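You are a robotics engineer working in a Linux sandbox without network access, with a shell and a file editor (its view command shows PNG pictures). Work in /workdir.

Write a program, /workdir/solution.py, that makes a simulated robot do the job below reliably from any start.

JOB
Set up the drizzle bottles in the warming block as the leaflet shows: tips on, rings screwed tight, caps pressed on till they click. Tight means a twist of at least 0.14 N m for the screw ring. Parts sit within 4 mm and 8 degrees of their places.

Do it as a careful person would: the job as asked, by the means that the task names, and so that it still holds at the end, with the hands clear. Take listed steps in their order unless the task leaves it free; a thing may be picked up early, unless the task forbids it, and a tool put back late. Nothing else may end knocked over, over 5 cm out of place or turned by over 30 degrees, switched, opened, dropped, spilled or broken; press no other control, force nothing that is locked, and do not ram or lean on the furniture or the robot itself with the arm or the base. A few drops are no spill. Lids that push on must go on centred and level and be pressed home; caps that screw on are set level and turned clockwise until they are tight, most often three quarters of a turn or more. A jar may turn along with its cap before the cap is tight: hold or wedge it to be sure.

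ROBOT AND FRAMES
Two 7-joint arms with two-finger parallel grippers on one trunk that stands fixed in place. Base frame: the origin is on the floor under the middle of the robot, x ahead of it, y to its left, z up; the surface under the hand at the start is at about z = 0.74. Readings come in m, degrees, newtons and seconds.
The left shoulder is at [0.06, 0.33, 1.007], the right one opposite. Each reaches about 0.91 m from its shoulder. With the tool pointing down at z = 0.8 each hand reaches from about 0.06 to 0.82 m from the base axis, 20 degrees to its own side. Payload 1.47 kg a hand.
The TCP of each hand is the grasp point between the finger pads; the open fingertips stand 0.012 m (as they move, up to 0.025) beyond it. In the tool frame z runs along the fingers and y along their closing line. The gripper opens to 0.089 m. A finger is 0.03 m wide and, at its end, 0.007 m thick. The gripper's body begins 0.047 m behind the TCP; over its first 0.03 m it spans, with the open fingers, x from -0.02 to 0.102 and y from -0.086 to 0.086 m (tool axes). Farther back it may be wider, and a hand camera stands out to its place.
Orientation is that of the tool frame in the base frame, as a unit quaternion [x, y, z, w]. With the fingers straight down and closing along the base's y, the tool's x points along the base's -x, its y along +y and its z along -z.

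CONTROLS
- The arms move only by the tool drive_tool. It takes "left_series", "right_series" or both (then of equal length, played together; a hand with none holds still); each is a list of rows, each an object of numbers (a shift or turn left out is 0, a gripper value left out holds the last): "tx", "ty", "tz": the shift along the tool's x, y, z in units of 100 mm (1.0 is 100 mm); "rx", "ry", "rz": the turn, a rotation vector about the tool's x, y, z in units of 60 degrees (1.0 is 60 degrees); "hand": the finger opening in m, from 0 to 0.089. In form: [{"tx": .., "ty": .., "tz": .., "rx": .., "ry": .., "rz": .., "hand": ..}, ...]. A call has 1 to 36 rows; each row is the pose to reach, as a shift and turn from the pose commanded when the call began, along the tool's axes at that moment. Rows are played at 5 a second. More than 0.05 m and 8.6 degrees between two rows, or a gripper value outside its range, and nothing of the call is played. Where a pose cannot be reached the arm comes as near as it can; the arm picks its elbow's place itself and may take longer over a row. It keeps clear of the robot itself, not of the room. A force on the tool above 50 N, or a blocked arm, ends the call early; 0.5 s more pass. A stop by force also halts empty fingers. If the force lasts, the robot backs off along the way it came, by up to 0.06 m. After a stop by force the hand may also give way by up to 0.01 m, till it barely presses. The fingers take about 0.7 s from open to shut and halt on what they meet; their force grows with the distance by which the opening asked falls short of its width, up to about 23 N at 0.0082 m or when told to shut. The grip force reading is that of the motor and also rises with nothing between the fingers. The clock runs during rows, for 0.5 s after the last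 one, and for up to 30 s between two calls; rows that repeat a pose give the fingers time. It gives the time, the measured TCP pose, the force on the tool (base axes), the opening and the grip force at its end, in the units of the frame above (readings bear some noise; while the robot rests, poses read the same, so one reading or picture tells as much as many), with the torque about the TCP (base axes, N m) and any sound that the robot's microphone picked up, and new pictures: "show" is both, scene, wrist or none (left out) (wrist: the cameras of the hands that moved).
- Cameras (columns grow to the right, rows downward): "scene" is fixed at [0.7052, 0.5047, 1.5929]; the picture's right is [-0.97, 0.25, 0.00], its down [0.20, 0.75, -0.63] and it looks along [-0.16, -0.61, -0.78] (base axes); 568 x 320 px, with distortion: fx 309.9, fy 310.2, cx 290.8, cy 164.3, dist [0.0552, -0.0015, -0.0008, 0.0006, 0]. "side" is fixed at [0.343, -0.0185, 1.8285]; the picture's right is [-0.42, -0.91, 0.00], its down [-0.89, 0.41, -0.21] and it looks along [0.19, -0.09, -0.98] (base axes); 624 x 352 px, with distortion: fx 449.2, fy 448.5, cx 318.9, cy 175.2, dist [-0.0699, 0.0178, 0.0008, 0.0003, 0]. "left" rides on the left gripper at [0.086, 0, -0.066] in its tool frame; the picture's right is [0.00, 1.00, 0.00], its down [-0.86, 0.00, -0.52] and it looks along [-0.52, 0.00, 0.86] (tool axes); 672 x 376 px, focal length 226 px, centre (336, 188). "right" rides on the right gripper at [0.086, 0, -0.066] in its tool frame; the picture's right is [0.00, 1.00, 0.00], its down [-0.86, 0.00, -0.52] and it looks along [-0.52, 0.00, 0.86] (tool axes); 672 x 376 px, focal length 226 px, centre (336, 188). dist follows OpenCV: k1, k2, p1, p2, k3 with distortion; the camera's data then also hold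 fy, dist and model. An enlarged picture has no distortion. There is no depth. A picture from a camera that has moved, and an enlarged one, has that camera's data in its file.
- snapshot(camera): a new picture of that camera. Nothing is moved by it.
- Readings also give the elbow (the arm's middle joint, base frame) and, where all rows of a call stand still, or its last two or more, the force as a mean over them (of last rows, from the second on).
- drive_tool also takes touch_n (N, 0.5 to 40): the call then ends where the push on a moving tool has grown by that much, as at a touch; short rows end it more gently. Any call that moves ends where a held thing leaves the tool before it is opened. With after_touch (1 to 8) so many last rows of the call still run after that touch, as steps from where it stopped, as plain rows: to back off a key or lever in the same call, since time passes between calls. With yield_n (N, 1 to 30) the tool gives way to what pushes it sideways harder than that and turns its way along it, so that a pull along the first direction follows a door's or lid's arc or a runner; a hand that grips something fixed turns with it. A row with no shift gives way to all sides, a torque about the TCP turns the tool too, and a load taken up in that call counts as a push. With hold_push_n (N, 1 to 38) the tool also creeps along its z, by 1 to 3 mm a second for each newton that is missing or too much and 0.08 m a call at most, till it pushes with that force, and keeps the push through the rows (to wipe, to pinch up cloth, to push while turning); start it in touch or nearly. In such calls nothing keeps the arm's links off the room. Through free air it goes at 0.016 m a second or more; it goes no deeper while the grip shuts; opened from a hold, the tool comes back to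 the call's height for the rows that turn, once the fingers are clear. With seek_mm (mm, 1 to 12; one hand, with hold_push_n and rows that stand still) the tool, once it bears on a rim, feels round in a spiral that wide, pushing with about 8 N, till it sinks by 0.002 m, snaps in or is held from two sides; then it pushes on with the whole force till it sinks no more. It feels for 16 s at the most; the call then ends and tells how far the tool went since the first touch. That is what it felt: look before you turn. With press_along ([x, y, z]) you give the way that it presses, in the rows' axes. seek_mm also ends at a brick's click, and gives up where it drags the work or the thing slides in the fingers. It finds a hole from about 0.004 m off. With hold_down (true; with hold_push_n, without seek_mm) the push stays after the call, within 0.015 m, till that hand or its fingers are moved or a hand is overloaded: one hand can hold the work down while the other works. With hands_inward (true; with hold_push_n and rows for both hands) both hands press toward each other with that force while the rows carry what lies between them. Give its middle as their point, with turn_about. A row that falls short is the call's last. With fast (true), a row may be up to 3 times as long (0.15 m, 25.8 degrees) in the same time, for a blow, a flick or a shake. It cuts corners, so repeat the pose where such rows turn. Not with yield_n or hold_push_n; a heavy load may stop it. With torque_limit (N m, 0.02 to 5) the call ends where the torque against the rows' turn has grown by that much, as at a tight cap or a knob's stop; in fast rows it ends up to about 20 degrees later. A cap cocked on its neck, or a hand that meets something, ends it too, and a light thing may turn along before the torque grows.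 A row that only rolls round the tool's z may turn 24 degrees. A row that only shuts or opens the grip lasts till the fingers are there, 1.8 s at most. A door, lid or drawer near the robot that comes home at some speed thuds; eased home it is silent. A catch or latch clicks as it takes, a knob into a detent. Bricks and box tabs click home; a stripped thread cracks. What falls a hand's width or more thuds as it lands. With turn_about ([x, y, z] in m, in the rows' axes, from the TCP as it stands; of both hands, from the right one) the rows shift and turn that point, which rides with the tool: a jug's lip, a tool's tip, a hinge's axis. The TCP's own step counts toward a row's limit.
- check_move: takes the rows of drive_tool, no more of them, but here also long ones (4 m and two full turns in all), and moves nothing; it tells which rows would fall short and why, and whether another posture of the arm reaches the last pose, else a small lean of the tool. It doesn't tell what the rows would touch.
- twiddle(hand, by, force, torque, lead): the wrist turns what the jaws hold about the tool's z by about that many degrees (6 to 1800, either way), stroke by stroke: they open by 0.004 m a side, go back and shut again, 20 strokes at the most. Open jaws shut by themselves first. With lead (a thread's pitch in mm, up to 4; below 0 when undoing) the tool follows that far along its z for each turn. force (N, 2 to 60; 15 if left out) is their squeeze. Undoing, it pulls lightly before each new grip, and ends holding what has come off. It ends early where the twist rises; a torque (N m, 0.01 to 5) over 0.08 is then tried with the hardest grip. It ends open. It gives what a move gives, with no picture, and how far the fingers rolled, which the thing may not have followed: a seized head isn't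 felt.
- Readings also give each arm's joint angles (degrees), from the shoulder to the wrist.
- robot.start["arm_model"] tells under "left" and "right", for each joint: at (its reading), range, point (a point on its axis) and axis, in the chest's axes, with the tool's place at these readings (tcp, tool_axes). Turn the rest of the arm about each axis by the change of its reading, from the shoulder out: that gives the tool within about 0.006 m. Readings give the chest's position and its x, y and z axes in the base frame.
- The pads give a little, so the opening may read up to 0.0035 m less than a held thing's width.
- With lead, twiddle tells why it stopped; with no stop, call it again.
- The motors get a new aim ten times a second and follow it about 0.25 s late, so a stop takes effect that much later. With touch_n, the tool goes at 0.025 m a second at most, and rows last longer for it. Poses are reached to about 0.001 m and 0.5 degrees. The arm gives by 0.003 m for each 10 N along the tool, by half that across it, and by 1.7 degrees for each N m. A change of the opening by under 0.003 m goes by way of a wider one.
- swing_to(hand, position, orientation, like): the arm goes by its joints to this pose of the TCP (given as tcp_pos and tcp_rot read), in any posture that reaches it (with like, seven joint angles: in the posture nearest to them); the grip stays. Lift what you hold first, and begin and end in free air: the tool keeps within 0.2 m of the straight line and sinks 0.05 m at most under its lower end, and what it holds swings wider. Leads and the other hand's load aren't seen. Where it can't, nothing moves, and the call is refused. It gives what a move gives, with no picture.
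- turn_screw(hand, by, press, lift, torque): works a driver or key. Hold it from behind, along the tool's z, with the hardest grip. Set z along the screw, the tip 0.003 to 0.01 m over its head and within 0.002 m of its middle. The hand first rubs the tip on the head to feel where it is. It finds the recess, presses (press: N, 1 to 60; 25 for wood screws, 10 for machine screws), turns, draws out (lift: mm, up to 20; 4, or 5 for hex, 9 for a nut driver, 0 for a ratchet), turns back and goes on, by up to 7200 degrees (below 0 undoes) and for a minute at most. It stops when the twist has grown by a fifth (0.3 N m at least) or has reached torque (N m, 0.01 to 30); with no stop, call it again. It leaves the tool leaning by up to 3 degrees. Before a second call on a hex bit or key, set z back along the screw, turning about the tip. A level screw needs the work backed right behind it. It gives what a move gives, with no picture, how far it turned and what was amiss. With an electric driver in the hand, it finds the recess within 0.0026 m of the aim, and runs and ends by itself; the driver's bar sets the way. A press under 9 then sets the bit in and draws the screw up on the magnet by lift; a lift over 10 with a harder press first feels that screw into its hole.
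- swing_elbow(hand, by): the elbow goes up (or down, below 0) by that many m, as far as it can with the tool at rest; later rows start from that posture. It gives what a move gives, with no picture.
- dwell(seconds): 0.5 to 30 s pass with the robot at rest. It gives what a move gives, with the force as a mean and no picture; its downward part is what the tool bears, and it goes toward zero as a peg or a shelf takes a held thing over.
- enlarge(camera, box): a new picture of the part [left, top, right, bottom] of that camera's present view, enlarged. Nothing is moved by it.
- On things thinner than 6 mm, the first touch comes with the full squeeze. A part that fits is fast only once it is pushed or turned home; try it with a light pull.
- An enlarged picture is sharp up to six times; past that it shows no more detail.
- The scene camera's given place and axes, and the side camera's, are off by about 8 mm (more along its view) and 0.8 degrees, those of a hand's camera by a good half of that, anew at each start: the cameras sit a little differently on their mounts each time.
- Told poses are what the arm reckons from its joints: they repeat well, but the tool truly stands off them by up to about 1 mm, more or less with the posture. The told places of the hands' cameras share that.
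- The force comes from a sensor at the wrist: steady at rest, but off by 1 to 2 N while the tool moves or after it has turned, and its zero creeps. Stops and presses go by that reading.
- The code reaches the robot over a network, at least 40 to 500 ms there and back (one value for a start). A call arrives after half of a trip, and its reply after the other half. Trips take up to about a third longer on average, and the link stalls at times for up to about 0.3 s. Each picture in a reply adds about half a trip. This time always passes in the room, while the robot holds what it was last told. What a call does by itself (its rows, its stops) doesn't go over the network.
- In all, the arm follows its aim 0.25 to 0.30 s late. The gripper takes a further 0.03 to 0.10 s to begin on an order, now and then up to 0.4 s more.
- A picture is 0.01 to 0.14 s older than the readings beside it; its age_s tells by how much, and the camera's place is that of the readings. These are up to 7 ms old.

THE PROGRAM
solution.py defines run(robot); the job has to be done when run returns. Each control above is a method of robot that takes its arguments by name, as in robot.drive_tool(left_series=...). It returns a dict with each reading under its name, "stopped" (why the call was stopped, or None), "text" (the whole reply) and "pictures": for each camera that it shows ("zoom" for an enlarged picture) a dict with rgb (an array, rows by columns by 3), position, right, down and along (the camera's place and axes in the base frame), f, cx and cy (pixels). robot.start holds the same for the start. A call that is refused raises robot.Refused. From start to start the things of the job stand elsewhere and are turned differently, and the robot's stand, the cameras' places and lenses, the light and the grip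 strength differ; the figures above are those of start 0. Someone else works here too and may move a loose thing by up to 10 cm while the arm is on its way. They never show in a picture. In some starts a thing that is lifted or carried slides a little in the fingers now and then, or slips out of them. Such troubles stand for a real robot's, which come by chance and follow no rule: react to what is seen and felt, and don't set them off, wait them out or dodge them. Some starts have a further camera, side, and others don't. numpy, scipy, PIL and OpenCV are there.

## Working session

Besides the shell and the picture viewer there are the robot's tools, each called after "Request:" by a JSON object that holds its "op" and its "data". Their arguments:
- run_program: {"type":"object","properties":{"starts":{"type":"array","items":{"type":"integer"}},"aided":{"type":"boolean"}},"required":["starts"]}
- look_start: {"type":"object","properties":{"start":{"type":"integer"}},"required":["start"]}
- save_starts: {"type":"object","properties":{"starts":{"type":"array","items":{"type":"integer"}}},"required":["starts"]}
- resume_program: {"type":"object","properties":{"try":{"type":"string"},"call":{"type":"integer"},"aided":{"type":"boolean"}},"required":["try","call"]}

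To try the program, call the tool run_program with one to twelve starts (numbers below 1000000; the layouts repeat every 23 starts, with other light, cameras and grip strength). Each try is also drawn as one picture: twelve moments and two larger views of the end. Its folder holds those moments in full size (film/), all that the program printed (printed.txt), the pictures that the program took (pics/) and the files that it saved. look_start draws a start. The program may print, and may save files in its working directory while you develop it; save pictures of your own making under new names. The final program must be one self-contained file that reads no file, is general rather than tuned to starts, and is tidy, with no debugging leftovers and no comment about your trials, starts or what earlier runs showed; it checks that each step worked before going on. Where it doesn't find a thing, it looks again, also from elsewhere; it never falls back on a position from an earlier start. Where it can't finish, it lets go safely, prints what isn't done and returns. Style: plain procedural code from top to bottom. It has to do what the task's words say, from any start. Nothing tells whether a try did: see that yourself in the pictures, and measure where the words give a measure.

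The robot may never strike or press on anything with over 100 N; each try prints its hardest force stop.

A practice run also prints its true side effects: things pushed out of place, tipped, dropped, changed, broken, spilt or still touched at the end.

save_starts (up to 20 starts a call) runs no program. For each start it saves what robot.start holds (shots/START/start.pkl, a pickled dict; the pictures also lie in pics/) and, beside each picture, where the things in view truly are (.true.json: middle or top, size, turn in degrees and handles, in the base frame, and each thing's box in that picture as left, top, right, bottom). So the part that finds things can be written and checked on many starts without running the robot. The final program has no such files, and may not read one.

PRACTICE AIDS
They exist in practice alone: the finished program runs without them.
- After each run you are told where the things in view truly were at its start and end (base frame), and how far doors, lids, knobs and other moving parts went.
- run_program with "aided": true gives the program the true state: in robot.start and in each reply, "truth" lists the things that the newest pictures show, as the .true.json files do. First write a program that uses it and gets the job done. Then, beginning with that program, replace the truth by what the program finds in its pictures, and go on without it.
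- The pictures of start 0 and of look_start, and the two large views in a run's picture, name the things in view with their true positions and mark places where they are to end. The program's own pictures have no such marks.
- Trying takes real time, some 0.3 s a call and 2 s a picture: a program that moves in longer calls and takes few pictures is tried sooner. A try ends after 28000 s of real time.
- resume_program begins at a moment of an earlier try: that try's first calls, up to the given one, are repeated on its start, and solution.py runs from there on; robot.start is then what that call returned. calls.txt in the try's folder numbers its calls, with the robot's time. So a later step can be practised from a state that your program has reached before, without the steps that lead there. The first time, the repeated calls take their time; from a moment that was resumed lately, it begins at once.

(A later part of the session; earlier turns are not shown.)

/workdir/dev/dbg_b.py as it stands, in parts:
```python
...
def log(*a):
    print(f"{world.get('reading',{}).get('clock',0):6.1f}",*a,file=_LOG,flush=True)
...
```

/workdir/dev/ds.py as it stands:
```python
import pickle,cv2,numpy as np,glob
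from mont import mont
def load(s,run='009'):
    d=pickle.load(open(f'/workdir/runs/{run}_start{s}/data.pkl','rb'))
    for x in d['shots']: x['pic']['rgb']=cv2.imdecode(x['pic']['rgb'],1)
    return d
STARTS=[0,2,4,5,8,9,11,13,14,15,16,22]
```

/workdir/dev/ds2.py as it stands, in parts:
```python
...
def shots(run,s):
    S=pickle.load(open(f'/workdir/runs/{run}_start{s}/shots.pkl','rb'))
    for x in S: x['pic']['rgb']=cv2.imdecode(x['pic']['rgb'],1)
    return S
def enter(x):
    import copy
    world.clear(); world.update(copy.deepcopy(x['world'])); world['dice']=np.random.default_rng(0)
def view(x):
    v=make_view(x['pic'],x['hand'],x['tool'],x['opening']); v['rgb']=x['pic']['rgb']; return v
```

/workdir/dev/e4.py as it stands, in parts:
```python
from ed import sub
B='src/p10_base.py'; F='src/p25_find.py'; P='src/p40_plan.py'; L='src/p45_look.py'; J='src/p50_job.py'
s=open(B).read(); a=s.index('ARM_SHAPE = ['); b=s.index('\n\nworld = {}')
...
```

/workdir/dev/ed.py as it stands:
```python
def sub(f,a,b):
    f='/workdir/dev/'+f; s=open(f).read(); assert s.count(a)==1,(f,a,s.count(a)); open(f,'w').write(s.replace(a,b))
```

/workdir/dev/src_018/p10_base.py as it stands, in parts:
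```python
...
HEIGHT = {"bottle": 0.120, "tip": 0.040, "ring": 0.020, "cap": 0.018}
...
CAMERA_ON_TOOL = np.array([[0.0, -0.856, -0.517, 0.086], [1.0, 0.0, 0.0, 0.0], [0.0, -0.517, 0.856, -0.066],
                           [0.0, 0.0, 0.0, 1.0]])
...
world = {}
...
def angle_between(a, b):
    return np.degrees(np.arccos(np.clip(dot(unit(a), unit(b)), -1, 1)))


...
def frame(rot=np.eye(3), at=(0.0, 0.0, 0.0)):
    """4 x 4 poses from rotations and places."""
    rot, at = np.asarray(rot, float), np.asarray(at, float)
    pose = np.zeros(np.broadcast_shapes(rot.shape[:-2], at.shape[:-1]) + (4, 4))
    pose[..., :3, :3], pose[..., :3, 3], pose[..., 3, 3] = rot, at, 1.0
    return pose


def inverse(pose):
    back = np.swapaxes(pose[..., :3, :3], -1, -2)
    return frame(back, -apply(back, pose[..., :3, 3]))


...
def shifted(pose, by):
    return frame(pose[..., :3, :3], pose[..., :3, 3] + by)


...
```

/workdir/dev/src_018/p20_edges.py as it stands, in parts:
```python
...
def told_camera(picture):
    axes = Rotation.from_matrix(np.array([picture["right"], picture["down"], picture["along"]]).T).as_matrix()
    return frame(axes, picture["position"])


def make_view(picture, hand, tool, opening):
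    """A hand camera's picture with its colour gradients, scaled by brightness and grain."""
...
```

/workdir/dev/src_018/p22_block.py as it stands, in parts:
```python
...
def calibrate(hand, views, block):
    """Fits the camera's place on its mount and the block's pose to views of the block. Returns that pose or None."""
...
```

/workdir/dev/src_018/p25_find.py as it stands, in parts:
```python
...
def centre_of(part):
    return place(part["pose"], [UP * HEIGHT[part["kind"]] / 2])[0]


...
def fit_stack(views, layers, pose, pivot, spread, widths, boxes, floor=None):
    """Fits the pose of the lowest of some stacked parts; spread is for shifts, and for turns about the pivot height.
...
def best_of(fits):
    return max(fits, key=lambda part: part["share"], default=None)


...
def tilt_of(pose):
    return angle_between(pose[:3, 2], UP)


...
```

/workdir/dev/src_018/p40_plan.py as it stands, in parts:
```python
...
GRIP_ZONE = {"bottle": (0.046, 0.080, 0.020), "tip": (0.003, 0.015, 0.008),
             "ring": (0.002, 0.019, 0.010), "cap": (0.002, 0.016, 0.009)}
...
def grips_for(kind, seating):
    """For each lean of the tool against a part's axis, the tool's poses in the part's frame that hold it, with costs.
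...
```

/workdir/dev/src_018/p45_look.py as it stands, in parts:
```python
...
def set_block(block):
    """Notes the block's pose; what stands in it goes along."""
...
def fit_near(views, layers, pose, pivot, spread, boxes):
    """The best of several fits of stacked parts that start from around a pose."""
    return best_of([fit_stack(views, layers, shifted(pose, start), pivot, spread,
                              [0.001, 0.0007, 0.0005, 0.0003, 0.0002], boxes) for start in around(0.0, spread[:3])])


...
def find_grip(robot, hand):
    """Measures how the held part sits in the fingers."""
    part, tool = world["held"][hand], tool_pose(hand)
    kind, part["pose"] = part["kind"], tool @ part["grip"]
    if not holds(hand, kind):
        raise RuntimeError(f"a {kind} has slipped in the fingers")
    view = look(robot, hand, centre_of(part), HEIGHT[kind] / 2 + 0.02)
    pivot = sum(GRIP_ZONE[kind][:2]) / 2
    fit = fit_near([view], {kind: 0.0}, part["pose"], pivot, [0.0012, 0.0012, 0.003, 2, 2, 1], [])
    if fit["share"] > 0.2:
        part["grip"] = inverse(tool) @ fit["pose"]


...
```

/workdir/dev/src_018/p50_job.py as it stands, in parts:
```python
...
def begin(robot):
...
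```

```bash
cd /workdir; cp dev/solution_018.py solution.py; for s in 101 105 107; do echo == $s; grep -v '^ *[0-9.]* *\(tip\|ring\|cap\) ' runs/020_start$s/log.txt | cut -c1-230; done
```

```text
== 101
  88.5 survey ['pink', 'white', 'dark'] block [565.9 -19.9 808.5] cpu52
  88.5     bottle dark 0.58 [621. 448. 762.] t90 err[0.9 1.1 0.1] tilt 90/90
  88.5     bottle white 0.39 [369. 170. 762.] t90 err[-0.1 -0.2 -0.2] tilt 90/90
  88.5     bottle pink 0.33 [381. 286. 762.] t90 err[ 0.   0.5 -0.1] tilt 90/90
  88.5 TAKE ring  [ 485. -119.  761.] t180 left wNone c7.5 pick50 b-130
 128.4    close #18 0.82 moved[ 0.4 -0.9  1.7]  err[ 0.9 -0.6  0.5] tilt 0/0
 138.9    close #20 0.68 moved[ 0.3  0.4 -0.1]  err[ 1.2 -0.2  0.4] tilt 0/0
 142.8    plan left wNone c-1.4 pick0 b0
 152.0    held [('left', 0.0348)]
 152.0 LAY ring 0
 162.0    feel short 5.7 F[0.1, -0.5, 0.5] open 0.0348 touch
 162.0      foot in block [134.5 180.2 -56. ] axis [   0.7    2.7 1000. ] T [0.08, 0.0, 0.0]
 162.0      truth [] believed [700.3 160.5 762.5] 0.2
 165.5 TAKE bottle dark [621. 448. 762.] t90 left w2 c3.8 pick50 b-40
 177.9    close #22 0.44 moved[-0.2 -0.6 -1.2] dark err[ 0.7  0.5 -1.1] tilt 90/90
 181.1    plan left w2 c2.3 pick50 b-40
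 190.6    held [('left', 0.044)]
 190.6 SEAT bottle left 2 c1.2
 204.1    seat #24 True moved[ 0.  -0.5 -0.1] 0.65 [565.9 -20.4 808.3]
 204.1    grip #26 0.68 moved[ 0.8 -1.8  1.3] turned0.7 prior err[ 0.1 -0.8  0.1] tilt 0/0 fit err[ 0.9 -2.6  1.4] tilt 1/0
 213.2    feel short 35.2 F[-0.5, -1.9, -1.7] open 0.044 touch
 213.2      foot in block [  0.   74.8 -12.8] axis [  -0.1   -0.2 1000. ] T [-0.14, -0.01, 0.02]
 213.2      truth [('drizzle bottle', [0.565, 0.057, 0.854], 1, -180.0), ('warming block', [0.565, -0.02, 0.78], 0, -90.0)] believed [566.   54.4 855.5] 0.0
 218.1    feel short 7.2 F[-0.6, -3.0, -0.1] open 0.044 touch
 218.1      foot in block [  0.1  74.5 -40.8] axis [  -0.1    3.5 1000. ] T [0.02, 0.01, 0.04]
 218.1      truth [('drizzle bottle', [0.565, 0.057, 0.826], 1, 180.0), ('warming block', [0.565, -0.02, 0.78], 0, -90.0)] believed [566.1  54.3 827.6] 0.2
 225.6    inspect #27 0.44 -0.1 moved[-0.4  0.9] err[0.7 0.2 0.2] tilt 0/0
 225.6 TAKE bottle white [369. 170. 762.] t90 right w1 c6.1 pick20 b70
 241.4    close #29 0.49 moved[ 0.1  0.5 -1.1] white err[ 0.   0.2 -1.4] tilt 90/90
 244.7    plan right w1 c4.6 pick20 b70
 253.7    held [('right', 0.044)]
 253.7 SEAT bottle right 1 c2.1
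 267.5    seat #31 True moved[-0.8  0.1 -0.5] 0.66 [565.2 -20.3 807.9]
 267.5    grip #33 0.13 moved[0. 0. 0.] turned0.0 prior err[-28.1   0.8   0. ] tilt 0/5 fit err[-28.1   0.8   0. ] tilt 0/5
 275.9    feel short 48.5 F[0.4, 0.3, 0.2] open 0.044 touch
 275.9      foot in block [0.5 0.3 0.6] axis [  -4.9   -8.6 1000. ] T [0.05, -0.04, -0.01]
 275.9      truth [('drizzle bottle', [0.565, 0.056, 0.826], 0, 180.0), ('drizzle bottle', [0.593, -0.02, 0.868], 4, 180.0), ('warming block', [0.565, -0.02, 0.78], 0, -90.0)] believed [565.3 -20.6 868.4] 0.6
 277.8 SETBACK a bottle didn't go home
 279.6 SEAT bottle right 1 c2.1
 285.8    seat #34 True moved[-0.1  0.1  0.1] 0.62 [565.1 -20.2 807.9]
 285.8    grip #36 0.11 moved[0. 0. 0.] turned0.0 prior err[-27.2  -1.1   0.2] tilt 0/4 fit err[-27.2  -1.1   0.2] tilt 0/4
 293.7    feel short 48.2 F[0.4, 0.1, -0.2] open 0.044 touch
 293.7      foot in block [0.6 0.2 0.3] axis [  -4.9   -5.1 1000. ] T [0.04, -0.04, 0.01]
 293.7      truth [('drizzle bottle', [0.565, 0.056, 0.826], 0, 180.0), ('drizzle bottle', [0.593, -0.02, 0.868], 4, -180.0), ('warming block', [0.565, -0.02, 0.78], 0, -90.0)] believed [565.3 -20.3 868.2] 0.4
 295.6 SETBACK a bottle didn't go home
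 297.4 SEAT bottle right 1 c2.1
 303.7    seat #37 True moved[ 0.1 -0.2 -0.2] 0.66 [565.2 -20.4 807.8]
 303.7    grip #39 0.13 moved[0. 0. 0.] turned0.0 prior err[-27.5  -1.2  -0.3] tilt 0/3 fit err[-27.5  -1.2  -0.3] tilt 0/3
 311.6    feel short 49.7 F[0.3, 0.0, -0.3] open 0.044 touch
 311.6      foot in block [0.6 0.1 1.8] axis [  -6.1   -3.1 1000. ] T [0.03, -0.03, 0.0]
 311.6      truth [('drizzle bottle', [0.565, 0.056, 0.826], 0, 180.0), ('drizzle bottle', [0.592, -0.02, 0.868], 0, 180.0), ('warming block', [0.565, -0.02, 0.78], 0, -90.0)] believed [565.4 -20.4 869.6] 0.4
 313.6 SETBACK a bottle didn't go home
 315.3 SEAT bottle right 1 c2.1
 321.6    seat #40 True moved[0.1 0.1 0.1] 0.62 [565.2 -20.3 807.8]
 321.6    grip #42 0.12 moved[0. 0. 0.] turned0.0 prior err[-26.4   0.2   1.5] tilt 0/0 fit err[-26.4   0.2   1.5] tilt 0/0
 329.5    feel short 49.7 F[0.3, 0.1, 0.0] open 0.044 touch
 329.5      foot in block [0.8 0.5 1.8] axis [  -3.3   -3.5 1000. ] T [0.05, -0.07, 0.02]
 329.5      truth [('drizzle bottle', [0.565, 0.056, 0.826], 0, 180.0), ('drizzle bottle', [0.592, -0.02, 0.868], 0, -180.0), ('warming block', [0.565, -0.02, 0.78], 0, -90.0)] believed [565.8 -20.1 869.6] 0.3
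 331.4 SETBACK a bottle didn't go home
 333.2 LAY bottle None
 349.1    feel short 5.8 F[0.2, -0.3, 0.1] open 0.044 touch
 349.1      foot in block [-184.6  100.6  -66.8] axis [  -5.3    0.2 1000. ] T [0.03, 0.02, -0.02]
 349.1      truth [('drizzle bottle', [0.38, 0.107, 0.8], 1, -90.0)] believed [380.3  80.3 801.1] 0.3
 353.4 TAKE bottle pink [381. 286. 762.] t90 right w0 c5.4 pick10 b80
 369.9    close #43 0.56 moved[ 0.2  0.5 -0.8] pink err[ 0.2  1.  -0.9] tilt 90/90
 373.2    plan right w0 c3.9 pick10 b80
 382.4    held [('right', 0.044)]
 382.4 SEAT bottle right 0 c2.1
 395.9    seat #45 True moved[ 0.2  0.6 -0.6] 0.47 [565.4 -19.8 807.2]
 395.9    grip #47 0.50 moved[-0.2  1.2 -2.3] turned1.1 prior err[0.7 0.2 1. ] tilt 0/0 fit err[ 0.5  1.5 -1.3] tilt 1/0
 404.7    feel short 42.3 F[0.4, 1.5, -0.9] open 0.044 touch
 404.7      foot in block [  0.2 -74.5  -5.4] axis [ -2.9 -12.8 999.9] T [0.06, -0.01, -0.03]
 404.7      truth [('drizzle bottle', [0.565, -0.097, 0.863], 0, -90.0), ('warming block', [0.565, -0.02, 0.78], 0, -90.0)] believed [565.6 -95.  861.8] 0.8
 410.4    feel short 6.0 F[-0.8, 3.1, 0.1] open 0.044 touch
 410.4      foot in block [ -1.2 -74.3 -41.9] axis [   1.6   -9.7 1000. ] T [0.24, -0.01, -0.08]
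 410.4      truth [('drizzle bottle', [0.565, -0.096, 0.826], 1, -90.0), ('warming block', [0.565, -0.02, 0.78], 0, -90.0)] believed [564.5 -94.7 825.3] 0.6
 417.8    inspect #48 0.56 -0.5 moved[-1.4 -0.1] err[ 0.3  1.6 -1.3] tilt 1/0
 417.8 TAKE bottle white [380.  80. 800.] t0 right w1 c0.8 pick10 b10
 433.7 SETBACK a bottle isn't where it was seen
 477.6 survey ['pink', 'white', 'dark'] block [565.4 -19.8 807.2] cpu51
 477.6     bottle white 0.41 [381. 107. 800.] t0 err[-0.   0.3  0.1] tilt 0/0
 477.6 TAKE ring  [701. 161. 761.] t180 left wNone c7.3 pick50 b-130
 521.3    close #62 0.83 moved[-0.1 -0.4  1.5]  err[0.5 0.2 0.6] tilt 0/0
 530.5    close #64 0.76 moved[ 0.2  0.3 -0.7]  err[ 0.7  0.5 -0.1] tilt 0/0
 534.6    plan left wNone c-1.4 pick0 b0
 544.6    held [('left', 0.0348)]
 544.6 LAY ring 0
 555.6 TAKE bottle white [381. 107. 800.] t0 right w1 c0.8 pick10 b10
 574.3    close #66 0.47 moved[-0.3  0.5 -1.4] white err[-0.3  0.7 -1.3] tilt 0/0
 577.2    plan right w1 c-0.7 pick10 b10
 586.5    held [('right', 0.044)]
 586.5 SEAT bottle right 1 c0.2
 596.8    seat #68 True moved[-0.2 -0.3  0.2] 0.69 [565.2 -20.  807.4]
 596.8    grip #70 0.54 moved[-0.3 -0.7  0.1] turned0.1 prior err[ 0.2  0.5 -0.8] tilt 0/0 fit err[-0.1 -0.2 -0.7] tilt 0/0
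 608.7    feel short 5.7 F[-0.1, -0.2, -0.4] open 0.044 touch
 608.7      foot in block [ -0.1   0.1 -42.3] axis [   6.1   -2.4 1000. ] T [0.01, 0.0, 0.0]
 608.7      truth [('drizzle bottle', [0.565, 0.056, 0.826], 0, 180.0), ('drizzle bottle', [0.565, -0.02, 0.826], 0, -179.0), ('drizzle bottle', [0.564, -0.097, 0.826], 0, -90.0), ('warming block', [0.565, -0.02, 0.78], 0, -90.0)]
 616.0    inspect #71 0.41 -0.4 moved[-0.2  0.4] err[ 0.1 -0.2 -1. ] tilt 1/0
 620.3 END [] cpu139 MB 340
== 105
  78.8 survey ['pink', 'white', 'dark'] block [665.1 -70.3 808. ] cpu53
  78.8     bottle dark 0.67 [695. 254. 812.] t0 err[0.9 0.2 0.1] tilt 0/0
  78.8     bottle white 0.49 [649. 101. 811.] t0 err[ 0.2  0.4 -0.9] tilt 0/0
  78.8     bottle pink 0.42 [836. 125. 812.] t0 err[ 0.4 -0.3  0.2] tilt 0/0
  78.8 TAKE ring  [793. -40. 762.] t0 right wNone c4.2 pick30 b30
 122.2    close #18 0.87 moved[ 0.9  0.4 -2.4]  err[-0.1  0.8 -2.9] tilt 0/0
 125.8    plan right wNone c3.2 pick30 b30
 136.2 SETBACK a ring wasn't grasped
 179.1 survey ['pink', 'white', 'dark'] block [665.1 -70.3 808. ] cpu38
 179.1     bottle dark 0.74 [695. 254. 812.] t0 err[ 1.2 -0.1  0.2] tilt 0/0
 179.1     bottle white 0.56 [650. 101. 812.] t0 err[ 0.6 -0.   0.1] tilt 0/0
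 179.1     bottle pink 0.42 [836. 125. 812.] t0 err[ 0.1 -0.2  0.5] tilt 0/0
 179.1 TAKE bottle dark [695. 254. 812.] t0 left w2 c0.8 pick10 b10
 217.7    close #30 0.63 moved[-1.   0.3 -0.5] dark err[ 0.1  0.2 -0.3] tilt 0/0
 220.0    plan left w2 c-0.7 pick10 b10
 228.9    held [('left', 0.0441)]
 228.9 SEAT bottle left 2 c0.3
 239.6    seat #32 True moved[-0.1 -0.2  0.1] 0.88 [665.1 -70.5 808.1]
 239.6    grip #34 0.61 moved[ 1.3  1.2 -0.4] turned0.5 prior err[-0.7 -0.1 -0.3] tilt 0/0 fit err[ 0.6  1.2 -0.7] tilt 0/0
 249.4    feel short 19.9 F[0.3, 1.7, -2.0] open 0.0441 touch
 249.4      foot in block [ -0.1  77.2 -28.1] axis [   2.    -4.1 1000. ] T [0.17, -0.04, 0.05]
 249.4      truth [('drizzle bottle', [0.665, 0.005, 0.841], 0, 0.0), ('drizzle bottle', [0.649, 0.101, 0.812], 0, 95.0), ('warming block', [0.665, -0.07, 0.78], 0, -90.0)] believed [665.3   6.4 840. ] 0.3
 252.5    feel short 5.2 F[0.0, 3.1, -0.4] open 0.0441 touch
 252.5      foot in block [  1.   77.4 -42.9] axis [  -1.   -4. 1000.] T [0.1, 0.03, 0.06]
 252.5      truth [('drizzle bottle', [0.666, 0.005, 0.826], 0, 0.0), ('drizzle bottle', [0.649, 0.101, 0.812], 0, 96.0), ('warming block', [0.665, -0.07, 0.78], 0, -90.0)] believed [666.1   6.6 825.2] 0.2
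 258.7    inspect #35 0.58 -0.4 moved[ 0.7 -0.4] err[ 0.   0.3 -0.3] tilt 0/0
 258.7 TAKE bottle white [650. 101. 812.] t0 left w1 c2.0 pick20 b20
 265.3    close #37 0.67 moved[-0.3 -0.1 -0.5] white err[ 0.3 -0.2 -0.4] tilt 0/0
 267.9    plan left w1 c2.0 pick20 b20
 276.3    held [('left', 0.0441)]
 276.3 SEAT bottle left 1 c2.6
 284.8    seat #39 True moved[ 0.2  0.1 -0.2] 0.81 [665.3 -70.5 807.9]
 284.8    grip #41 0.65 moved[ 1.1  0.2 -5.1] turned0.1 prior err[-1.2 -0.4  4.2] tilt 0/0 fit err[-0.  -0.2 -0.9] tilt 0/0
 295.6    feel short 10.6 F[0.1, 0.0, -2.0] open 0.0441 touch
 295.6      foot in block [ -0.6   0.2 -37.4] axis [   5.1   -1.2 1000. ] T [0.0, 0.02, -0.01]
 295.6      truth [('drizzle bottle', [0.666, 0.005, 0.826], 0, -1.0), ('drizzle bottle', [0.665, -0.071, 0.826], 0, 90.0), ('warming block', [0.665, -0.07, 0.78], 0, -90.0)] believed [665.  -70.4 830.5] 0.3
 297.5    feel short 10.5 F[0.0, 0.1, -0.3] open 0.0441 touch
 297.5      foot in block [  0.    0.  -37.5] axis [   0.4    0.2 1000. ] T [0.02, 0.01, 0.0]
 297.5      truth [('drizzle bottle', [0.666, 0.005, 0.826], 0, -1.0), ('drizzle bottle', [0.665, -0.071, 0.826], 0, 90.0), ('warming block', [0.665, -0.07, 0.78], 0, -90.0)] believed [665.3 -70.4 830.4] 0.0
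 299.8    feel short 10.4 F[-0.2, 0.5, 0.9] open 0.0441 touch
 299.8      foot in block [ -0.    0.1 -37.6] axis [   2.5    1.9 1000. ] T [-0.01, 0.01, 0.0]
 299.8      truth [('drizzle bottle', [0.666, 0.005, 0.826], 0, -1.0), ('drizzle bottle', [0.665, -0.071, 0.826], 0, 90.0), ('warming block', [0.665, -0.07, 0.78], 0, -90.0)] believed [665.4 -70.3 830.3] 0.2
 301.9    feel short 10.4 F[-4.1, 3.0, 12.2] open 0.0441 
 303.8 SETBACK a bottle didn't go home
 305.4 SEAT bottle left 1 c2.0
 310.9    seat #42 True moved[ 0.1 -0.1 -0. ] 0.88 [665.3 -70.5 807.8]
 310.9    grip #44 0.65 moved[ 0.4  0.  -4.6] turned0.2 prior err[0.2 0.  4.2] tilt 0/0 fit err[ 0.6  0.1 -0.4] tilt 0/0
 322.3    feel short 5.7 F[0.2, 0.2, 0.3] open 0.0441 touch
 322.3      foot in block [  0.3   0.2 -42.3] axis [  -0.7    0.7 1000. ] T [-0.01, 0.03, -0.02]
 322.3      truth [('drizzle bottle', [0.666, 0.005, 0.826], 0, -1.0), ('drizzle bottle', [0.665, -0.071, 0.826], 0, 90.0), ('warming block', [0.665, -0.07, 0.78], 0, -90.0)] believed [665.6 -70.3 825.5] 0.1
 328.9    inspect #45 0.47 -0.2 moved[-0.4 -0.6] err[ 0.2 -0.2 -0.3] tilt 0/0
 328.9 TAKE bottle pink [836. 125. 812.] t0 left w0 c6.5 pick40 b40
 336.7    close #47 0.67 moved[ 0.7 -0.5 -0.7] pink err[ 0.8 -0.7 -0.2] tilt 0/0
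 339.3    plan left w0 c5.1 pick40 b40
 348.3    held [('left', 0.0441)]
 348.3 SEAT bottle left 0 c4.2
 360.4    seat #49 True moved[0.6 0.3 0.1] 0.96 [665.9 -70.2 807.9]
 360.4    grip #51 0.63 moved[-0.3  0.4 -0.6] turned0.2 prior err[ 0.4 -0.4 -0.2] tilt 1/0 fit err[ 0.1  0.  -0.8] tilt 0/0
 371.3    feel short 8.3 F[0.0, 0.1, 0.3] open 0.0441 touch
 371.3      foot in block [ -1.1 -76.2 -39.7] axis [   5.6    4.1 1000. ] T [0.07, 0.01, 0.02]
 371.3      truth [('drizzle bottle', [0.665, -0.071, 0.826], 0, 90.0), ('drizzle bottle', [0.665, -0.147, 0.826], 0, -90.0), ('warming block', [0.665, -0.07, 0.78], 0, -90.0)] believed [ 665.1 -146.2  828.2] 0.4
 373.3    feel short 8.3 F[0.1, 0.0, 0.2] open 0.0441 touch
 373.3      foot in block [ -1.  -76.2 -39.8] axis [   1.9    0.4 1000. ] T [0.07, -0.05, 0.01]
 373.3      truth [('drizzle bottle', [0.665, -0.071, 0.826], 0, 90.0), ('drizzle bottle', [0.664, -0.147, 0.826], 0, -90.0), ('warming block', [0.665, -0.07, 0.78], 0, -90.0)] believed [ 664.9 -146.4  828.2] 0.1
 375.6    feel short 8.2 F[0.2, 0.3, 1.1] open 0.0441 touch
 375.6      foot in block [ -0.9 -76.2 -39.9] axis [   1.9   -0.3 1000. ] T [0.0, 0.07, -0.03]
 375.6      truth [('drizzle bottle', [0.665, -0.071, 0.826], 0, 90.0), ('drizzle bottle', [0.665, -0.147, 0.826], 0, -90.0), ('warming block', [0.665, -0.07, 0.78], 0, -90.0)] believed [ 665.  -146.4  828.1] 0.1
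 377.5    feel short 8.2 F[-4.6, 3.5, 10.1] open 0.0441 
 385.2    inspect #52 0.53 -0.1 moved[-0.8 -0.8] err[ 0.4  0.2 -0.1] tilt 1/0
 393.7 END [] cpu105 MB 356
== 107
  85.2 survey ['pink', 'white', 'dark'] block [565.2 -19.7 807.5] cpu53
  85.2     bottle pink 0.52 [701.  44. 812.] t0 err[ 0.9 -0.6 -0.2] tilt 0/0
  85.2     bottle dark 0.39 [573. 454. 761.] t90 err[ 0.8 -0.  -0.7] tilt 90/90
  85.2     bottle white 0.36 [380. 122. 760.] t90 err[ 1.   0.5 -1.7] tilt 90/90
  85.2 TAKE bottle dark [573. 454. 761.] t90 left w2 c3.8 pick20 b70
 126.4    close #18 0.38 moved[-1.2  0.4 -0.6] dark err[-0.4  0.4 -1.3] tilt 90/90
 129.4    plan left w2 c2.3 pick20 b70
 138.3    held [('left', 0.044)]
 138.3 SEAT bottle left 2 c1.1
 140.8    REFUSED swing_to it found no way there; nothing moved
 153.6    seat #20 False moved[0. 0. 0.] 0.29 [565.2 -19.7 807.5]
 153.6 SETBACK the seat for a bottle doesn't look as it should
 155.7 LAY bottle None
 163.7    feel short 6.3 F[0.1, 0.2, -0.4] open 0.044 touch
 163.7      foot in block [-181.8 -263.   -66.2] axis [  -3.5    4.  1000. ] T [-0.05, -0.01, -0.01]
 163.7      truth [('drizzle bottle', [0.38, -0.28, 0.8], 0, -150.0)] believed [ 380.4 -280.6  801.3] 0.3
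 166.9 REVIEW 2
 218.8 survey ['pink', 'white', 'dark'] block [565.2 -19.7 807.5] cpu45
 218.8     bottle dark 0.51 [ 378. -279.  801.] t0 err[-2.3  0.9  1.3] tilt 0/0
 218.8     bottle pink 0.41 [701.  44. 812.] t0 err[ 0.8 -0.9  0. ] tilt 0/0
 218.8     bottle white 0.34 [379. 122. 761.] t90 err[-0.1 -0.3 -0.6] tilt 90/90
 218.8 TAKE bottle white [379. 122. 761.] t90 right w1 c3.7 pick60 b-30
 271.1    close #32 0.51 moved[-0.2 -0.4 -0.7] white err[-0.3 -0.7 -1.3] tilt 90/90
 274.1    plan right w1 c2.3 pick60 b-30
 283.6    held [('right', 0.044)]
 283.6 SEAT bottle right 1 c0.4
 286.7    REFUSED swing_to it found no way there; nothing moved
 293.1    REFUSED swing_to it found no way there; nothing moved
 304.5    seat #34 True moved[-0.9 -0.6  0. ] 0.62 [564.2 -20.4 807.5]
 304.5    grip #36 0.36 moved[-0.3 -0.5 -1.2] turned1.3 prior err[0.7 1.6 0.3] tilt 0/1 fit err[ 0.4  1.1 -0.9] tilt 1/1
 314.9    feel short 6.3 F[1.0, 0.5, 0.3] open 0.044 touch
 314.9      foot in block [  0.1   0.4 -41.7] axis [  -1.9    1.6 1000. ] T [0.03, -0.01, 0.03]
 314.9      truth [('drizzle bottle', [0.564, -0.021, 0.826], 1, 0.0), ('warming block', [0.565, -0.02, 0.78], 0, -90.0)] believed [564.2 -19.9 825.8] 0.1
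 320.7    inspect #37 0.61 -0.5 moved[0.2 1. ] err[ 0.2  1.  -1. ] tilt 1/0
 320.7 TAKE bottle dark [ 378. -279.  801.] t0 right w2 c1.1 pick0 b0
 333.3    close #39 0.55 moved[ 0.9 -1.3 -2.3] dark err[-1.4 -0.4 -1. ] tilt 0/0
 335.9    plan right w2 c-0.4 pick0 b0
 345.8    held [('right', 0.0256)]
 345.8 SEAT bottle right 2 c0.1
 358.2    seat #41 True moved[-0.4 -0.2 -0.1] 0.57 [563.8 -20.6 807.3]
 358.2 SETBACK a bottle has slipped in the fingers
 360.2 LAY bottle None
 364.0    feel short 39.6 F[-0.3, 0.6, -0.7] open 0.0252 touch
 364.0      foot in block [-186.   241.2  -18.7] axis [  -2.7   -5.1 1000. ] T [0.05, -0.02, 0.0]
 364.0      truth [('drizzle bottle', [0.371, 0.222, 0.8], 1, 7.0)] believed [379.7 221.9 848.6] 0.3
 368.4 TAKE bottle pink [701.  44. 812.] t0 left w0 c0.7 pick10 b10
 387.2    close #43 0.41 moved[-0.4  2.   0.1] pink err[0.4 1.1 0.1] tilt 0/0
 389.8    plan left w0 c-0.8 pick10 b10
 398.9    held [('left', 0.0444)]
 398.9 SEAT bottle left 0 c0.1
 408.6    seat #45 True moved[ 2.8 -0.5  0.1] 0.47 [566.6 -21.1 807.4]
 408.6    grip #47 0.49 moved[ 1.   0.8 -1.8] turned0.3 prior err[ 0.1  0.4 -0.3] tilt 0/0 fit err[ 1.1  1.2 -2.1] tilt 0/0
 417.9    feel short 28.0 F[0.3, 0.6, -1.9] open 0.044 touch
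 417.9      foot in block [  0.3 -73.9 -20. ] axis [ -1.1 -13.9 999.9] T [0.11, 0.1, 0.0]
 417.9      truth [('drizzle bottle', [0.564, -0.02, 0.826], 0, 0.0), ('drizzle bottle', [0.565, -0.097, 0.849], 1, 89.0), ('warming block', [0.565, -0.02, 0.78], 0, -90.0)] believed [566.2 -95.8 847.4] 0.8
 422.0    feel short 4.7 F[-0.3, 3.3, 0.1] open 0.044 touch
 422.0      foot in block [  1.  -74.3 -43.4] axis [   1.5    0.4 1000. ] T [0.25, 0.02, 0.07]
 422.0      truth [('drizzle bottle', [0.564, -0.02, 0.826], 0, 0.0), ('drizzle bottle', [0.565, -0.096, 0.826], 0, 89.0), ('warming block', [0.565, -0.02, 0.78], 0, -90.0)] believed [567.1 -95.4 824. ] 0.1
 428.8    inspect #48 0.33 -0.6 moved[0.7 0.4] err[ 1.9 -0.2 -1.1] tilt 1/0
 428.8 TAKE bottle dark [380. 221. 800.] t0 right w2 c0.3 pick0 b0
 444.1    close #50 0.43 moved[-10.8   0.1  -0.1] dark err[-1.7  0.5 -0.1] tilt 0/0
 446.8    plan right w2 c-1.2 pick0 b0
 456.3    held [('right', 0.044)]
 456.3 SEAT bottle right 2 c0.1
 464.1    seat #52 True moved[-3.   0.2 -0.2] 0.57 [563.7 -20.8 807.2]
 464.1    grip #54 0.57 moved[-1.4 -0.2 -1. ] turned0.4 prior err[ 0.2 -1.8 -0.8] tilt 0/0 fit err[-1.2 -2.  -1.8] tilt 0/0
 472.2    feel short 42.8 F[0.8, -0.8, -0.7] open 0.044 touch
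 472.2      foot in block [ 0.5 76.1 -5.2] axis [  -1.2    1.1 1000. ] T [0.06, 0.13, -0.01]
 472.2      truth [('drizzle bottle', [0.566, 0.057, 0.863], 0, 89.0), ('drizzle bottle', [0.564, -0.02, 0.826], 0, 0.0), ('warming block', [0.565, -0.02, 0.78], 0, -90.0)] believed [564.7  55.4 862. ] 0.1
 477.8    feel short 5.7 F[0.0, -1.5, -0.3] open 0.044 touch
 477.8      foot in block [ -0.4  76.1 -42.3] axis [   0.2   -3.2 1000. ] T [-0.06, -0.13, 0.02]
 477.8      truth [('drizzle bottle', [0.565, 0.057, 0.826], 0, 90.0), ('drizzle bottle', [0.564, -0.02, 0.826], 0, 0.0), ('warming block', [0.565, -0.02, 0.78], 0, -90.0)] believed [563.8  55.1 824.9] 0.2
 485.1    inspect #55 0.56 -0.3 moved[-0.9  0.8] err[-0.6 -1.5 -1. ] tilt 1/0
 490.6 END [] cpu125 MB 339
```

```bash
cd /workdir; python3 - <<'EOF'
import glob,re,numpy as np,collections
rows=[]
for f in sorted(glob.glob('runs/0*/log.txt')):
    kind=None
    for l in open(f):
        m=re.search(r'SEAT (\w+)',l)
        if m: kind=m.group(1)
        m=re.search(r'grip #(\d+) ([\d.]+) moved\[(.*?)\] turned([\d.]+)(.*)',l)
        if m:
            e=re.findall(r'err\[(.*?)\]',m.group(5))
            rows.append((f.split('/')[1],kind,int(m.group(1)),float(m.group(2)),np.array(m.group(3).split(),float),float(m.group(4)),[np.array(x.split(),float) for x in e]))
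for k in ('bottle','tip','ring','cap'):
    R=[r for r in rows if r[1]==k and r[0]>='012']
    s=np.array([r[3] for r in R]); print(k,len(R),np.percentile(s,[0,2,5,10,25,50,90]))
    for r in R:
        if r[3]<0.3 or np.linalg.norm(r[4])>3.5 or (r[6] and np.linalg.norm(r[6][0])>3.5): print('   ',*r)
EOF
cat dev/ds2.py
```

```text
bottle 87 [0.11   0.1272 0.229  0.35   0.465  0.55   0.644 ]
    014_start1 bottle 29 0.35 [-0.3 -0.5 -5.8] 0.5 [array([ 1.1, -1.6,  4.9]), array([ 0.8, -2.1, -0.9])]
    015_start29 bottle 22 0.45 [-1.1  0.5 -3.8] 0.5 [array([ 0.7, -0.7,  2.8]), array([-0.4, -0.1, -1. ])]
    015_start41 bottle 31 0.59 [ 0.2 -0.5 -4.6] 0.6 [array([-0. , -1.5,  3.9]), array([ 0.2, -2. , -0.7])]
    016_start46 bottle 29 0.29 [-0.1  1.2 -0.7] 0.9 []
    016_start46 bottle 36 0.53 [-1.2 -0.3 -4.2] 0.3 []
    016_start57 bottle 22 0.25 [-0.   0.8 -2.4] 0.2 []
    016_start60 bottle 29 0.22 [-0.5  0.2 -4.1] 0.6 []
    016_start60 bottle 36 0.54 [-0.3  1.1 -3.8] 0.1 []
    016_start65 bottle 43 0.53 [-0.3 -0.  -4.2] 0.2 []
    017_start2 bottle 22 0.62 [-0.2  1.  -4. ] 0.2 [array([-0.4, -1.1,  2. ]), array([-0.6, -0.2, -2. ])]
    020_start101 bottle 33 0.13 [0. 0. 0.] 0.0 [array([-28.1,   0.8,   0. ]), array([-28.1,   0.8,   0. ])]
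    020_start101 bottle 36 0.11 [0. 0. 0.] 0.0 [array([-27.2,  -1.1,   0.2]), array([-27.2,  -1.1,   0.2])]
    020_start101 bottle 39 0.13 [0. 0. 0.] 0.0 [array([-27.5,  -1.2,  -0.3]), array([-27.5,  -1.2,  -0.3])]
    020_start101 bottle 42 0.12 [0. 0. 0.] 0.0 [array([-26.4,   0.2,   1.5]), array([-26.4,   0.2,   1.5])]
    020_start105 bottle 41 0.65 [ 1.1  0.2 -5.1] 0.1 [array([-1.2, -0.4,  4.2]), array([-0. , -0.2, -0.9])]
    020_start105 bottle 44 0.65 [ 0.4  0.  -4.6] 0.2 [array([0.2, 0. , 4.2]), array([ 0.6,  0.1, -0.4])]
tip 75 [0.49   0.5396 0.584  0.62   0.64   0.68   0.75  ]
    014_start1 tip 50 0.53 [ 0.9 -3.2 -1.9] 2.0 [array([ 0.4,  2.4, -0.6]), array([ 1.3, -0.8, -2.5])]
    015_start26 tip 64 0.74 [ 1.6 -1.3  0.7] 2.1 [array([-2.8, -0.6, -2.5]), array([-1.2, -1.9, -1.8])]
ring 74 [0.03   0.5546 0.583  0.6    0.64   0.68   0.75  ]
    014_start1 ring 75 0.68 [ 0.2 -0.1  4.7] 0.3 [array([ 0.1,  1. , -4.9]), array([ 0.3,  0.8, -0.3])]
    015_start29 ring 66 0.03 [0. 0. 0.] 0.0 [array([ 43.5, -30.3, 194.5]), array([ 43.5, -30.3, 194.5])]
    017_start2 ring 143 0.72 [-0.3 -0.4  5.6] 1.0 [array([-0.7, -0.2, -7.3]), array([-1. , -0.6, -1.8])]
cap 69 [0.47   0.5172 0.534  0.588  0.64   0.71   0.792 ]
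    015_start29 cap 187 0.78 [ 1.6 -2.2  3.6] 0.8 [array([-0.1,  1.4, -5.2]), array([ 1.6, -0.8, -1.6])]
    015_start41 cap 132 0.74 [ 0.2 -0.7  3.2] 0.2 [array([ 0.8,  0. , -4.9]), array([ 1. , -0.6, -1.7])]
    015_start44 cap 97 0.74 [-0.1 -0.4  1.7] 0.6 [array([-0.6,  2. , -3.4]), array([-0.7,  1.7, -1.7])]
    015_start44 cap 104 0.78 [-1.1  1.   1.5] 0.4 [array([ 0.3, -0.6, -3.8]), array([-0.8,  0.5, -2.3])]
    017_start2 cap 171 0.71 [-0.9  0.7  2. ] 1.5 [array([-0.5, -1.2, -4.1]), array([-1.4, -0.5, -2.1])]
from lib import *
def shots(run,s):
    S=pickle.load(open(f'/workdir/runs/{run}_start{s}/shots.pkl','rb'))
    for x in S: x['pic']['rgb']=cv2.imdecode(x['pic']['rgb'],1)
    return S
def enter(x):
    import copy
    world.clear(); world.update(copy.deepcopy(x['world'])); world['dice']=np.random.default_rng(0)
def view(x):
    v=make_view(x['pic'],x['hand'],x['tool'],x['opening']); v['rgb']=x['pic']['rgb']; return v
```

```bash
cd /workdir/dev; cat lib.py; cat > t40.py <<'EOF'
from ds2 import *
import sys,time
def wide(view,part,tool):
    kind=part['kind']; pivot=sum(GRIP_ZONE[kind][:2])/2
    steps=np.linspace(-1,1,7)*min(HEIGHT[kind],0.072)/2
    fits=[fit_stack([view],{kind:0.0},shifted(part['pose'],tool[:3,:3]@[x,0,z]),pivot,[0.005,0.005,0.005,3,3,1],[0.003,0.002,0.001,0.0005],[]) for x in steps for z in steps]
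    return sorted(fits,key=lambda f:-f['share'])
for a in sys.argv[1:]:
    run,s,ks=a.split(':'); S=shots(run,s)
    for k in (map(int,ks.split(',')) if ks else [i for i,x in enumerate(S) if x['tag']=='find_grip']):
        x=S[k]; enter(x); v=view(x); part=world['held'][x['hand']]; tool=x['tool']; kind=part['kind']
        pivot=sum(GRIP_ZONE[kind][:2])/2
        fit=fit_near([v],{kind:0.0},part['pose'],pivot,[0.0012,0.0012,0.003,2,2,1],[])
        t=time.process_time(); W=wide(v,part,tool)
        f2=fit_near([v],{kind:0.0},W[0]['pose'],pivot,[0.0012,0.0012,0.003,2,2,1],[])
        rel=lambda f:np.round((centre_of(f)-centre_of(part))@tool[:3,:3]*1e3,1)
        T=[t_['centre'] for t_ in x['truth'] or [] if kind in t_['name'].split()[-1]]
        e=min((centre_of(f2)-c for c in T),key=length) if T else np.zeros(3)
        print(a,k,kind,f"near {fit['share']:.2f}",rel(fit),'wide',[(round(f['share'],2),rel(f).round().tolist()) for f in W[:6:2]],f"final {f2['share']:.2f}",rel(f2),round(angle_between(f2['pose'][:3,2],part['pose'][:3,2]),1),'err',np.round(e*1e3,1),f"{time.process_time()-t:.1f}s")
EOF
export OMP_NUM_THREADS=1 OPENBLAS_NUM_THREADS=1; python t40.py 020:101: 020:107: 016:46:29 016:57:22 016:60:29
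```

```text
import glob,time,sys
for _f in sorted(glob.glob('/workdir/dev/src/p*.py')): exec(compile(open(_f).read(),_f,'exec'))
from ds import *
np.set_printoptions(precision=2,suppress=True,linewidth=170)
def views_of(d):
    V=[]
    for x in d['shots']:
        v=make_view(x['pic'],x['hand'],x['tool'],x['opening']); v['tag']=x['tag']; v['thing']=x.get('thing'); v['rgb']=x['pic']['rgb']; V.append(v)
    return V
import os
def setup(s):
    """views + calibration (cached)"""
    d=load(s); V=views_of(d); f=f'/workdir/dev/cache_{s}.pkl'
    b=np.array([t for t in d['truth'] if t['name']=='warming block'][0]['centre'])+[0,0,.028]
    world['mount']={h:frame() for h in HANDS}; world['parts']=[]; world['held']={}; world['mirages']=[]
    if os.path.exists(f): world['mount']=pickle.load(open(f,'rb'))
    else:
        for h in HANDS:
            vs=[v for v in V if v['hand']==h and v['tag']!='close']
            vs=[v for v in vs if v['tag']=='cal']+vs[2:4]
            x,share=fit_edges(vs,block_outline,lambda x,v: inverse(v['told']@nudge(x))@frame(at=b),[0.005,0.005,0.008]+[0.6]*3,[0.008,0.006,0.004,0.002,0.001,0.0005,0.0005])
            world['mount'][h]=nudge(x)
        pickle.dump(world['mount'],open(f,'wb'))
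    world['block']=frame(at=b)
    world['board']=world['block']@frame(at=[BOARD_AHEAD,0,-0.062]); load_arms(d['start'])
    return d,V
KIND={'drizzle bottle':'bottle','piping tip':'tip','screw ring':'ring','tip cap':'cap'}
def draw(v,kind,pose,img=None,col=(0,255,0),z=1):
    img=cv2.resize(np.ascontiguousarray(v['rgb'][...,::-1]),None,fx=z,fy=z,interpolation=cv2.INTER_CUBIC) if img is None else img
    p,uv,n,_=visible_edges(v,outline_of({kind:0.0}),inverse(camera_of(v))@pose,[])
    for a in uv: cv2.circle(img,tuple(np.round(((a+0.5)*z-0.5)*16).astype(int)),10,col,-1,cv2.LINE_AA,4)
    return img

import json
def truth_world(s,rng=np.random.default_rng(0)):
    st=pickle.load(open(f'/workdir/shots/{s}/start.pkl','rb')); load_arms(st); note(st); robot_boxes.cache_clear()
    T={}
    for f in glob.glob(f'/workdir/shots/{s}/pics/*.true.json'):
        j=json.load(open(f)); j=j if isinstance(j,list) else j.get('things',j)
        for t in j: T[t['name'],tuple(t['centre'])]=t
    T=list(T.values())
    b=np.array([t for t in T if t['name']=='warming block'][0]['centre'])+[0,0,.028]
    world.update(block=frame(at=b),parts=[],held={},failed=[],surveyed=True); world['board']=world['block']@frame(at=[0.06,0,-0.062])
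    for t in T:
        if t['name'] in KIND:
            k=KIND[t['name']]; yaw=t['yaw'] if t['tilt']==0 else rng.uniform(0,360); c=np.array(t['centre'])
            if 10<t['tilt']<60:
                e=c[:2]-world['board'][:2,3]; o=np.abs(e)-BOARD_SIZE[:2]/2; i=o.argmax(); yaw=np.degrees(np.arctan2(*(np.eye(2)[i]*np.sign(e))[::-1]))
            if s==8 and t['tilt']==92: yaw=90
            R=turn(UP,yaw)@turn([0,1,0],t['tilt'])
            world['parts'].append(dict(kind=k,pose=frame(R,c-R[:,2]*HEIGHT[k]/2),well=None))
def seat_all(kinds):
    for k in kinds:
        for w,p in enumerate([p for p in world['parts'] if p['kind']==k]):
            p['pose']=shifted(seat_pose(k,w),-0.009*UP*(k=='ring')); p['well']=w
020:101: 26 bottle near 0.68 [-2.3  0.8  0.2] wide [(np.float64(0.74), [-4.0, 1.0, 1.0]), (np.float64(0.47), [2.0, 0.0, -1.0]), (np.float64(0.25), [-10.0, 3.0, 8.0])] final 0.73 [-3.3  0.9  0.6] 0.5 err [ 1.  -3.6  1.7] 0.6s
020:101: 33 bottle near 0.13 [0.4 1.2 0.6] wide [(np.float64(0.57), [10.0, 0.0, 27.0]), (np.float64(0.27), [9.0, 0.0, 20.0]), (np.float64(0.18), [15.0, -3.0, -1.0])] final 0.57 [ 9.6  0.5 27.1] 4.7 err [ 0.7  0.2 -0.2] 0.8s
020:101: 36 bottle near 0.11 [0.3 0.  0. ] wide [(np.float64(0.53), [9.0, -1.0, 27.0]), (np.float64(0.28), [8.0, -1.0, 19.0]), (np.float64(0.16), [-11.0, 3.0, -14.0])] final 0.56 [ 9.4 -0.7 27.5] 5.1 err [ 1.8 -0.4 -0.4] 0.8s
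020:101: 39 bottle near 0.13 [ 0.3 -0.2  1.3] wide [(np.float64(0.57), [10.0, -1.0, 27.0]), (np.float64(0.33), [9.0, -1.0, 22.0]), (np.float64(0.17), [33.0, -1.0, 13.0])] final 0.57 [ 9.6 -0.7 26.5] 3.5 err [ 0.6 -0.5 -0.3] 0.8s
020:101: 42 bottle near 0.12 [-0.2  0.3  1.2] wide [(np.float64(0.57), [7.0, -0.0, 26.0]), (np.float64(0.45), [8.0, -0.0, 24.0]), (np.float64(0.18), [0.0, 0.0, 26.0])] final 0.57 [ 7.4 -0.2 25.3] 0.5 err [-0.   0.3 -0.1] 0.8s
020:101: 47 bottle near 0.50 [-2.1 -0.2  1.6] wide [(np.float64(0.52), [-2.0, -0.0, 2.0]), (np.float64(0.14), [-11.0, -0.0, 3.0]), (np.float64(0.13), [2.0, -1.0, 41.0])] final 0.51 [-2.1 -0.2  2. ] 1.3 err [ 0.5  1.8 -1.4] 0.8s
020:101: 70 bottle near 0.54 [-0.7 -0.3 -0.3] wide [(np.float64(0.54), [-1.0, -0.0, -0.0]), (np.float64(0.2), [-2.0, -0.0, 8.0]), (np.float64(0.16), [1.0, -0.0, -11.0])] final 0.54 [-0.7 -0.3 -0.2] 0.1 err [-0.1 -0.3 -0.8] 0.8s
020:107: 36 bottle near 0.36 [1.1 0.3 0.8] wide [(np.float64(0.36), [1.0, 0.0, 1.0]), (np.float64(0.24), [4.0, -1.0, -4.0]), (np.float64(0.19), [-14.0, 0.0, -26.0])] final 0.36 [1.  0.7 0.9] 1.7 err [-0.   1.2 -0.9] 0.8s
020:107: 47 bottle near 0.49 [-1.1 -1.   1.6] wide [(np.float64(0.49), [-1.0, -1.0, 2.0]), (np.float64(0.16), [-38.0, -2.0, -2.0]), (np.float64(0.14), [6.0, -1.0, -36.0])] final 0.49 [-1.1 -1.1  1.6] 0.2 err [ 1.2  1.2 -2.1] 0.8s
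020:107: 54 bottle near 0.57 [-0.2 -1.4  1. ] wide [(np.float64(0.57), [-0.0, -1.0, 1.0]), (np.float64(0.25), [-5.0, -2.0, 9.0]), (np.float64(0.21), [-2.0, -2.0, 11.0])] final 0.57 [-0.1 -1.4  0.9] 0.4 err [-1.2 -1.9 -1.7] 0.8s
016:46:29 29 bottle near 0.29 [-1.2  0.1  0.7] wide [(np.float64(0.29), [-1.0, 0.0, 1.0]), (np.float64(0.18), [-8.0, 1.0, 10.0]), (np.float64(0.13), [-2.0, 0.0, 10.0])] final 0.29 [-1.3  0.1  0.7] 1.0 err [0. 0. 0.] 0.6s
016:57:22 22 bottle near 0.25 [-2.3 -0.7  0.8] wide [(np.float64(0.57), [-5.0, -1.0, 1.0]), (np.float64(0.25), [-2.0, -1.0, 0.0]), (np.float64(0.2), [-24.0, -1.0, 35.0])] final 0.56 [-4.6 -0.7  1. ] 1.4 err [0. 0. 0.] 0.8s
016:60:29 29 bottle near 0.22 [-0.2  0.5  4.1] wide [(np.float64(0.52), [-1.0, 0.0, 6.0]), (np.float64(0.22), [-0.0, 0.0, 4.0]), (np.float64(0.15), [-7.0, 2.0, 20.0])] final 0.52 [-0.4  0.4  5.7] 0.1 err [0. 0. 0.] 0.7s
```

```bash
cd /workdir/dev; python - <<'EOF'
from ed import sub
sub('src/p45_look.py','''    """Measures how the held part sits in the fingers."""''','''    """Measures how the held part sits in the fingers, also if it has slid between them."""''')
sub('src/p45_look.py','''    view = look(robot, hand, centre_of(part), HEIGHT[kind] / 2 + 0.02)
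    pivot = sum(GRIP_ZONE[kind][:2]) / 2
    fit = fit_near([view], {kind: 0.0}, part["pose"], pivot, [0.0012, 0.0012, 0.003, 2, 2, 1], [])
    if fit["share"] > 0.2:
''','''    views = [look(robot, hand, centre_of(part), HEIGHT[kind] / 2 + 0.02)]
    pivot, spread = sum(GRIP_ZONE[kind][:2]) / 2, [0.0012, 0.0012, 0.003, 2, 2, 1]
    fit = fit_near(views, {kind: 0.0}, part["pose"], pivot, spread, [])
    if fit["share"] < 0.45:
        slides = np.linspace(-1, 1, 7) * min(HEIGHT[kind] / 2, 0.036)
        slid = best_of([fit_stack(views, {kind: 0.0}, shifted(part["pose"], tool[:3, :3] @ [x, 0, z]), pivot,
                                  [0.005, 0.005, 0.005, 3, 3, 1], [0.003, 0.002, 0.001, 0.0005], [])
                        for x, z in itertools.product(slides, slides)])
        fit = best_of([fit, fit_near(views, {kind: 0.0}, slid["pose"], pivot, spread, [])])
    if fit["share"] > 0.2:
''')
EOF
cat > ds3.py <<'EOF'
from lib import *
import json
def pview(run,s,n,hand,opening=0.089):
    d=f'/workdir/runs/{run}_start{s}/pics/{n:03d}_zoom'
    p=json.load(open(d+'.json')); p['rgb']=np.ascontiguousarray(cv2.imread(d+'.png')[...,::-1])
    v=make_view(p,hand,told_camera(p)@inverse(CAMERA_ON_TOOL),opening); v['rgb']=p['rgb']; v['n']=n; return v
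def pbegin(run,s,cal,at,arms=105):
    st=pickle.load(open(f'/workdir/shots/{arms}/start.pkl','rb'))
    class R: start=st
    begin(R); block=frame(at=[*at,0.808])
    for hand,ns in cal.items():
        b=calibrate(hand,[pview(run,s,n,hand) for n in ns],block); set_block(b)
    world['surveyed']=True
EOF
cat > t41.py <<'EOF'
from ds3 import *
pbegin('018',107,dict(right=[10,14,17,20,24]),(0.565,-0.02))
print(world['block'])
class Rb: pass
for n in (177,193,210,226):
    v=pview('018',107,n,'right',0.044); tool=v['tool']
    best=None
    for tools,costs in grips_for('bottle',True):
        t=tools[costs.argmin()]
        for spin in (0,):
            pose=tool@inverse(t)
            if tilt_of(pose)<4: best=pose; g=t
    part=dict(kind='bottle',pose=best,grip=inverse(g)); world['held']={'right':part}
    look=lambda *a:v; tool_pose=lambda h:tool; holds=lambda *a:True
    _fn=fit_near
    def fit_near(*a,_fn=_fn):
        r=_fn(*a); print('   ',round(r['share'],2),np.round(r['pose'][:3,3]*1e3,1),np.round(r['pose'][:3,2],3)); return r
    print(n,'prior',np.round(best[:3,3]*1e3,1),'tcp',np.round(tool[:3,3]*1e3,1)); find_grip(None,'right'); fit_near=_fn
EOF
export OMP_NUM_THREADS=1 OPENBLAS_NUM_THREADS=1; python t41.py
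```

```text
[[ 1.    0.01  0.    0.56]
 [-0.01  1.    0.   -0.02]
 [ 0.    0.    1.    0.81]
 [ 0.    0.    0.    1.  ]]
177 prior [653.  -21.6 845.5] tcp [652.6 -30.3 923.9]Traceback (most recent call last):
  File "/workdir/dev/t41.py", line 18, in <module>
    print(n,'prior',np.round(best[:3,3]*1e3,1),'tcp',np.round(tool[:3,3]*1e3,1)); find_grip(None,'right'); fit_near=_fn
                                                                                  ~~~~~~~~~^^^^^^^^^^^^^^
  File "/workdir/dev/src/p45_look.py", line 204, in find_grip
    raise RuntimeError(f"a {kind} has slipped in the fingers")
RuntimeError: a bottle has slipped in the fingers
```

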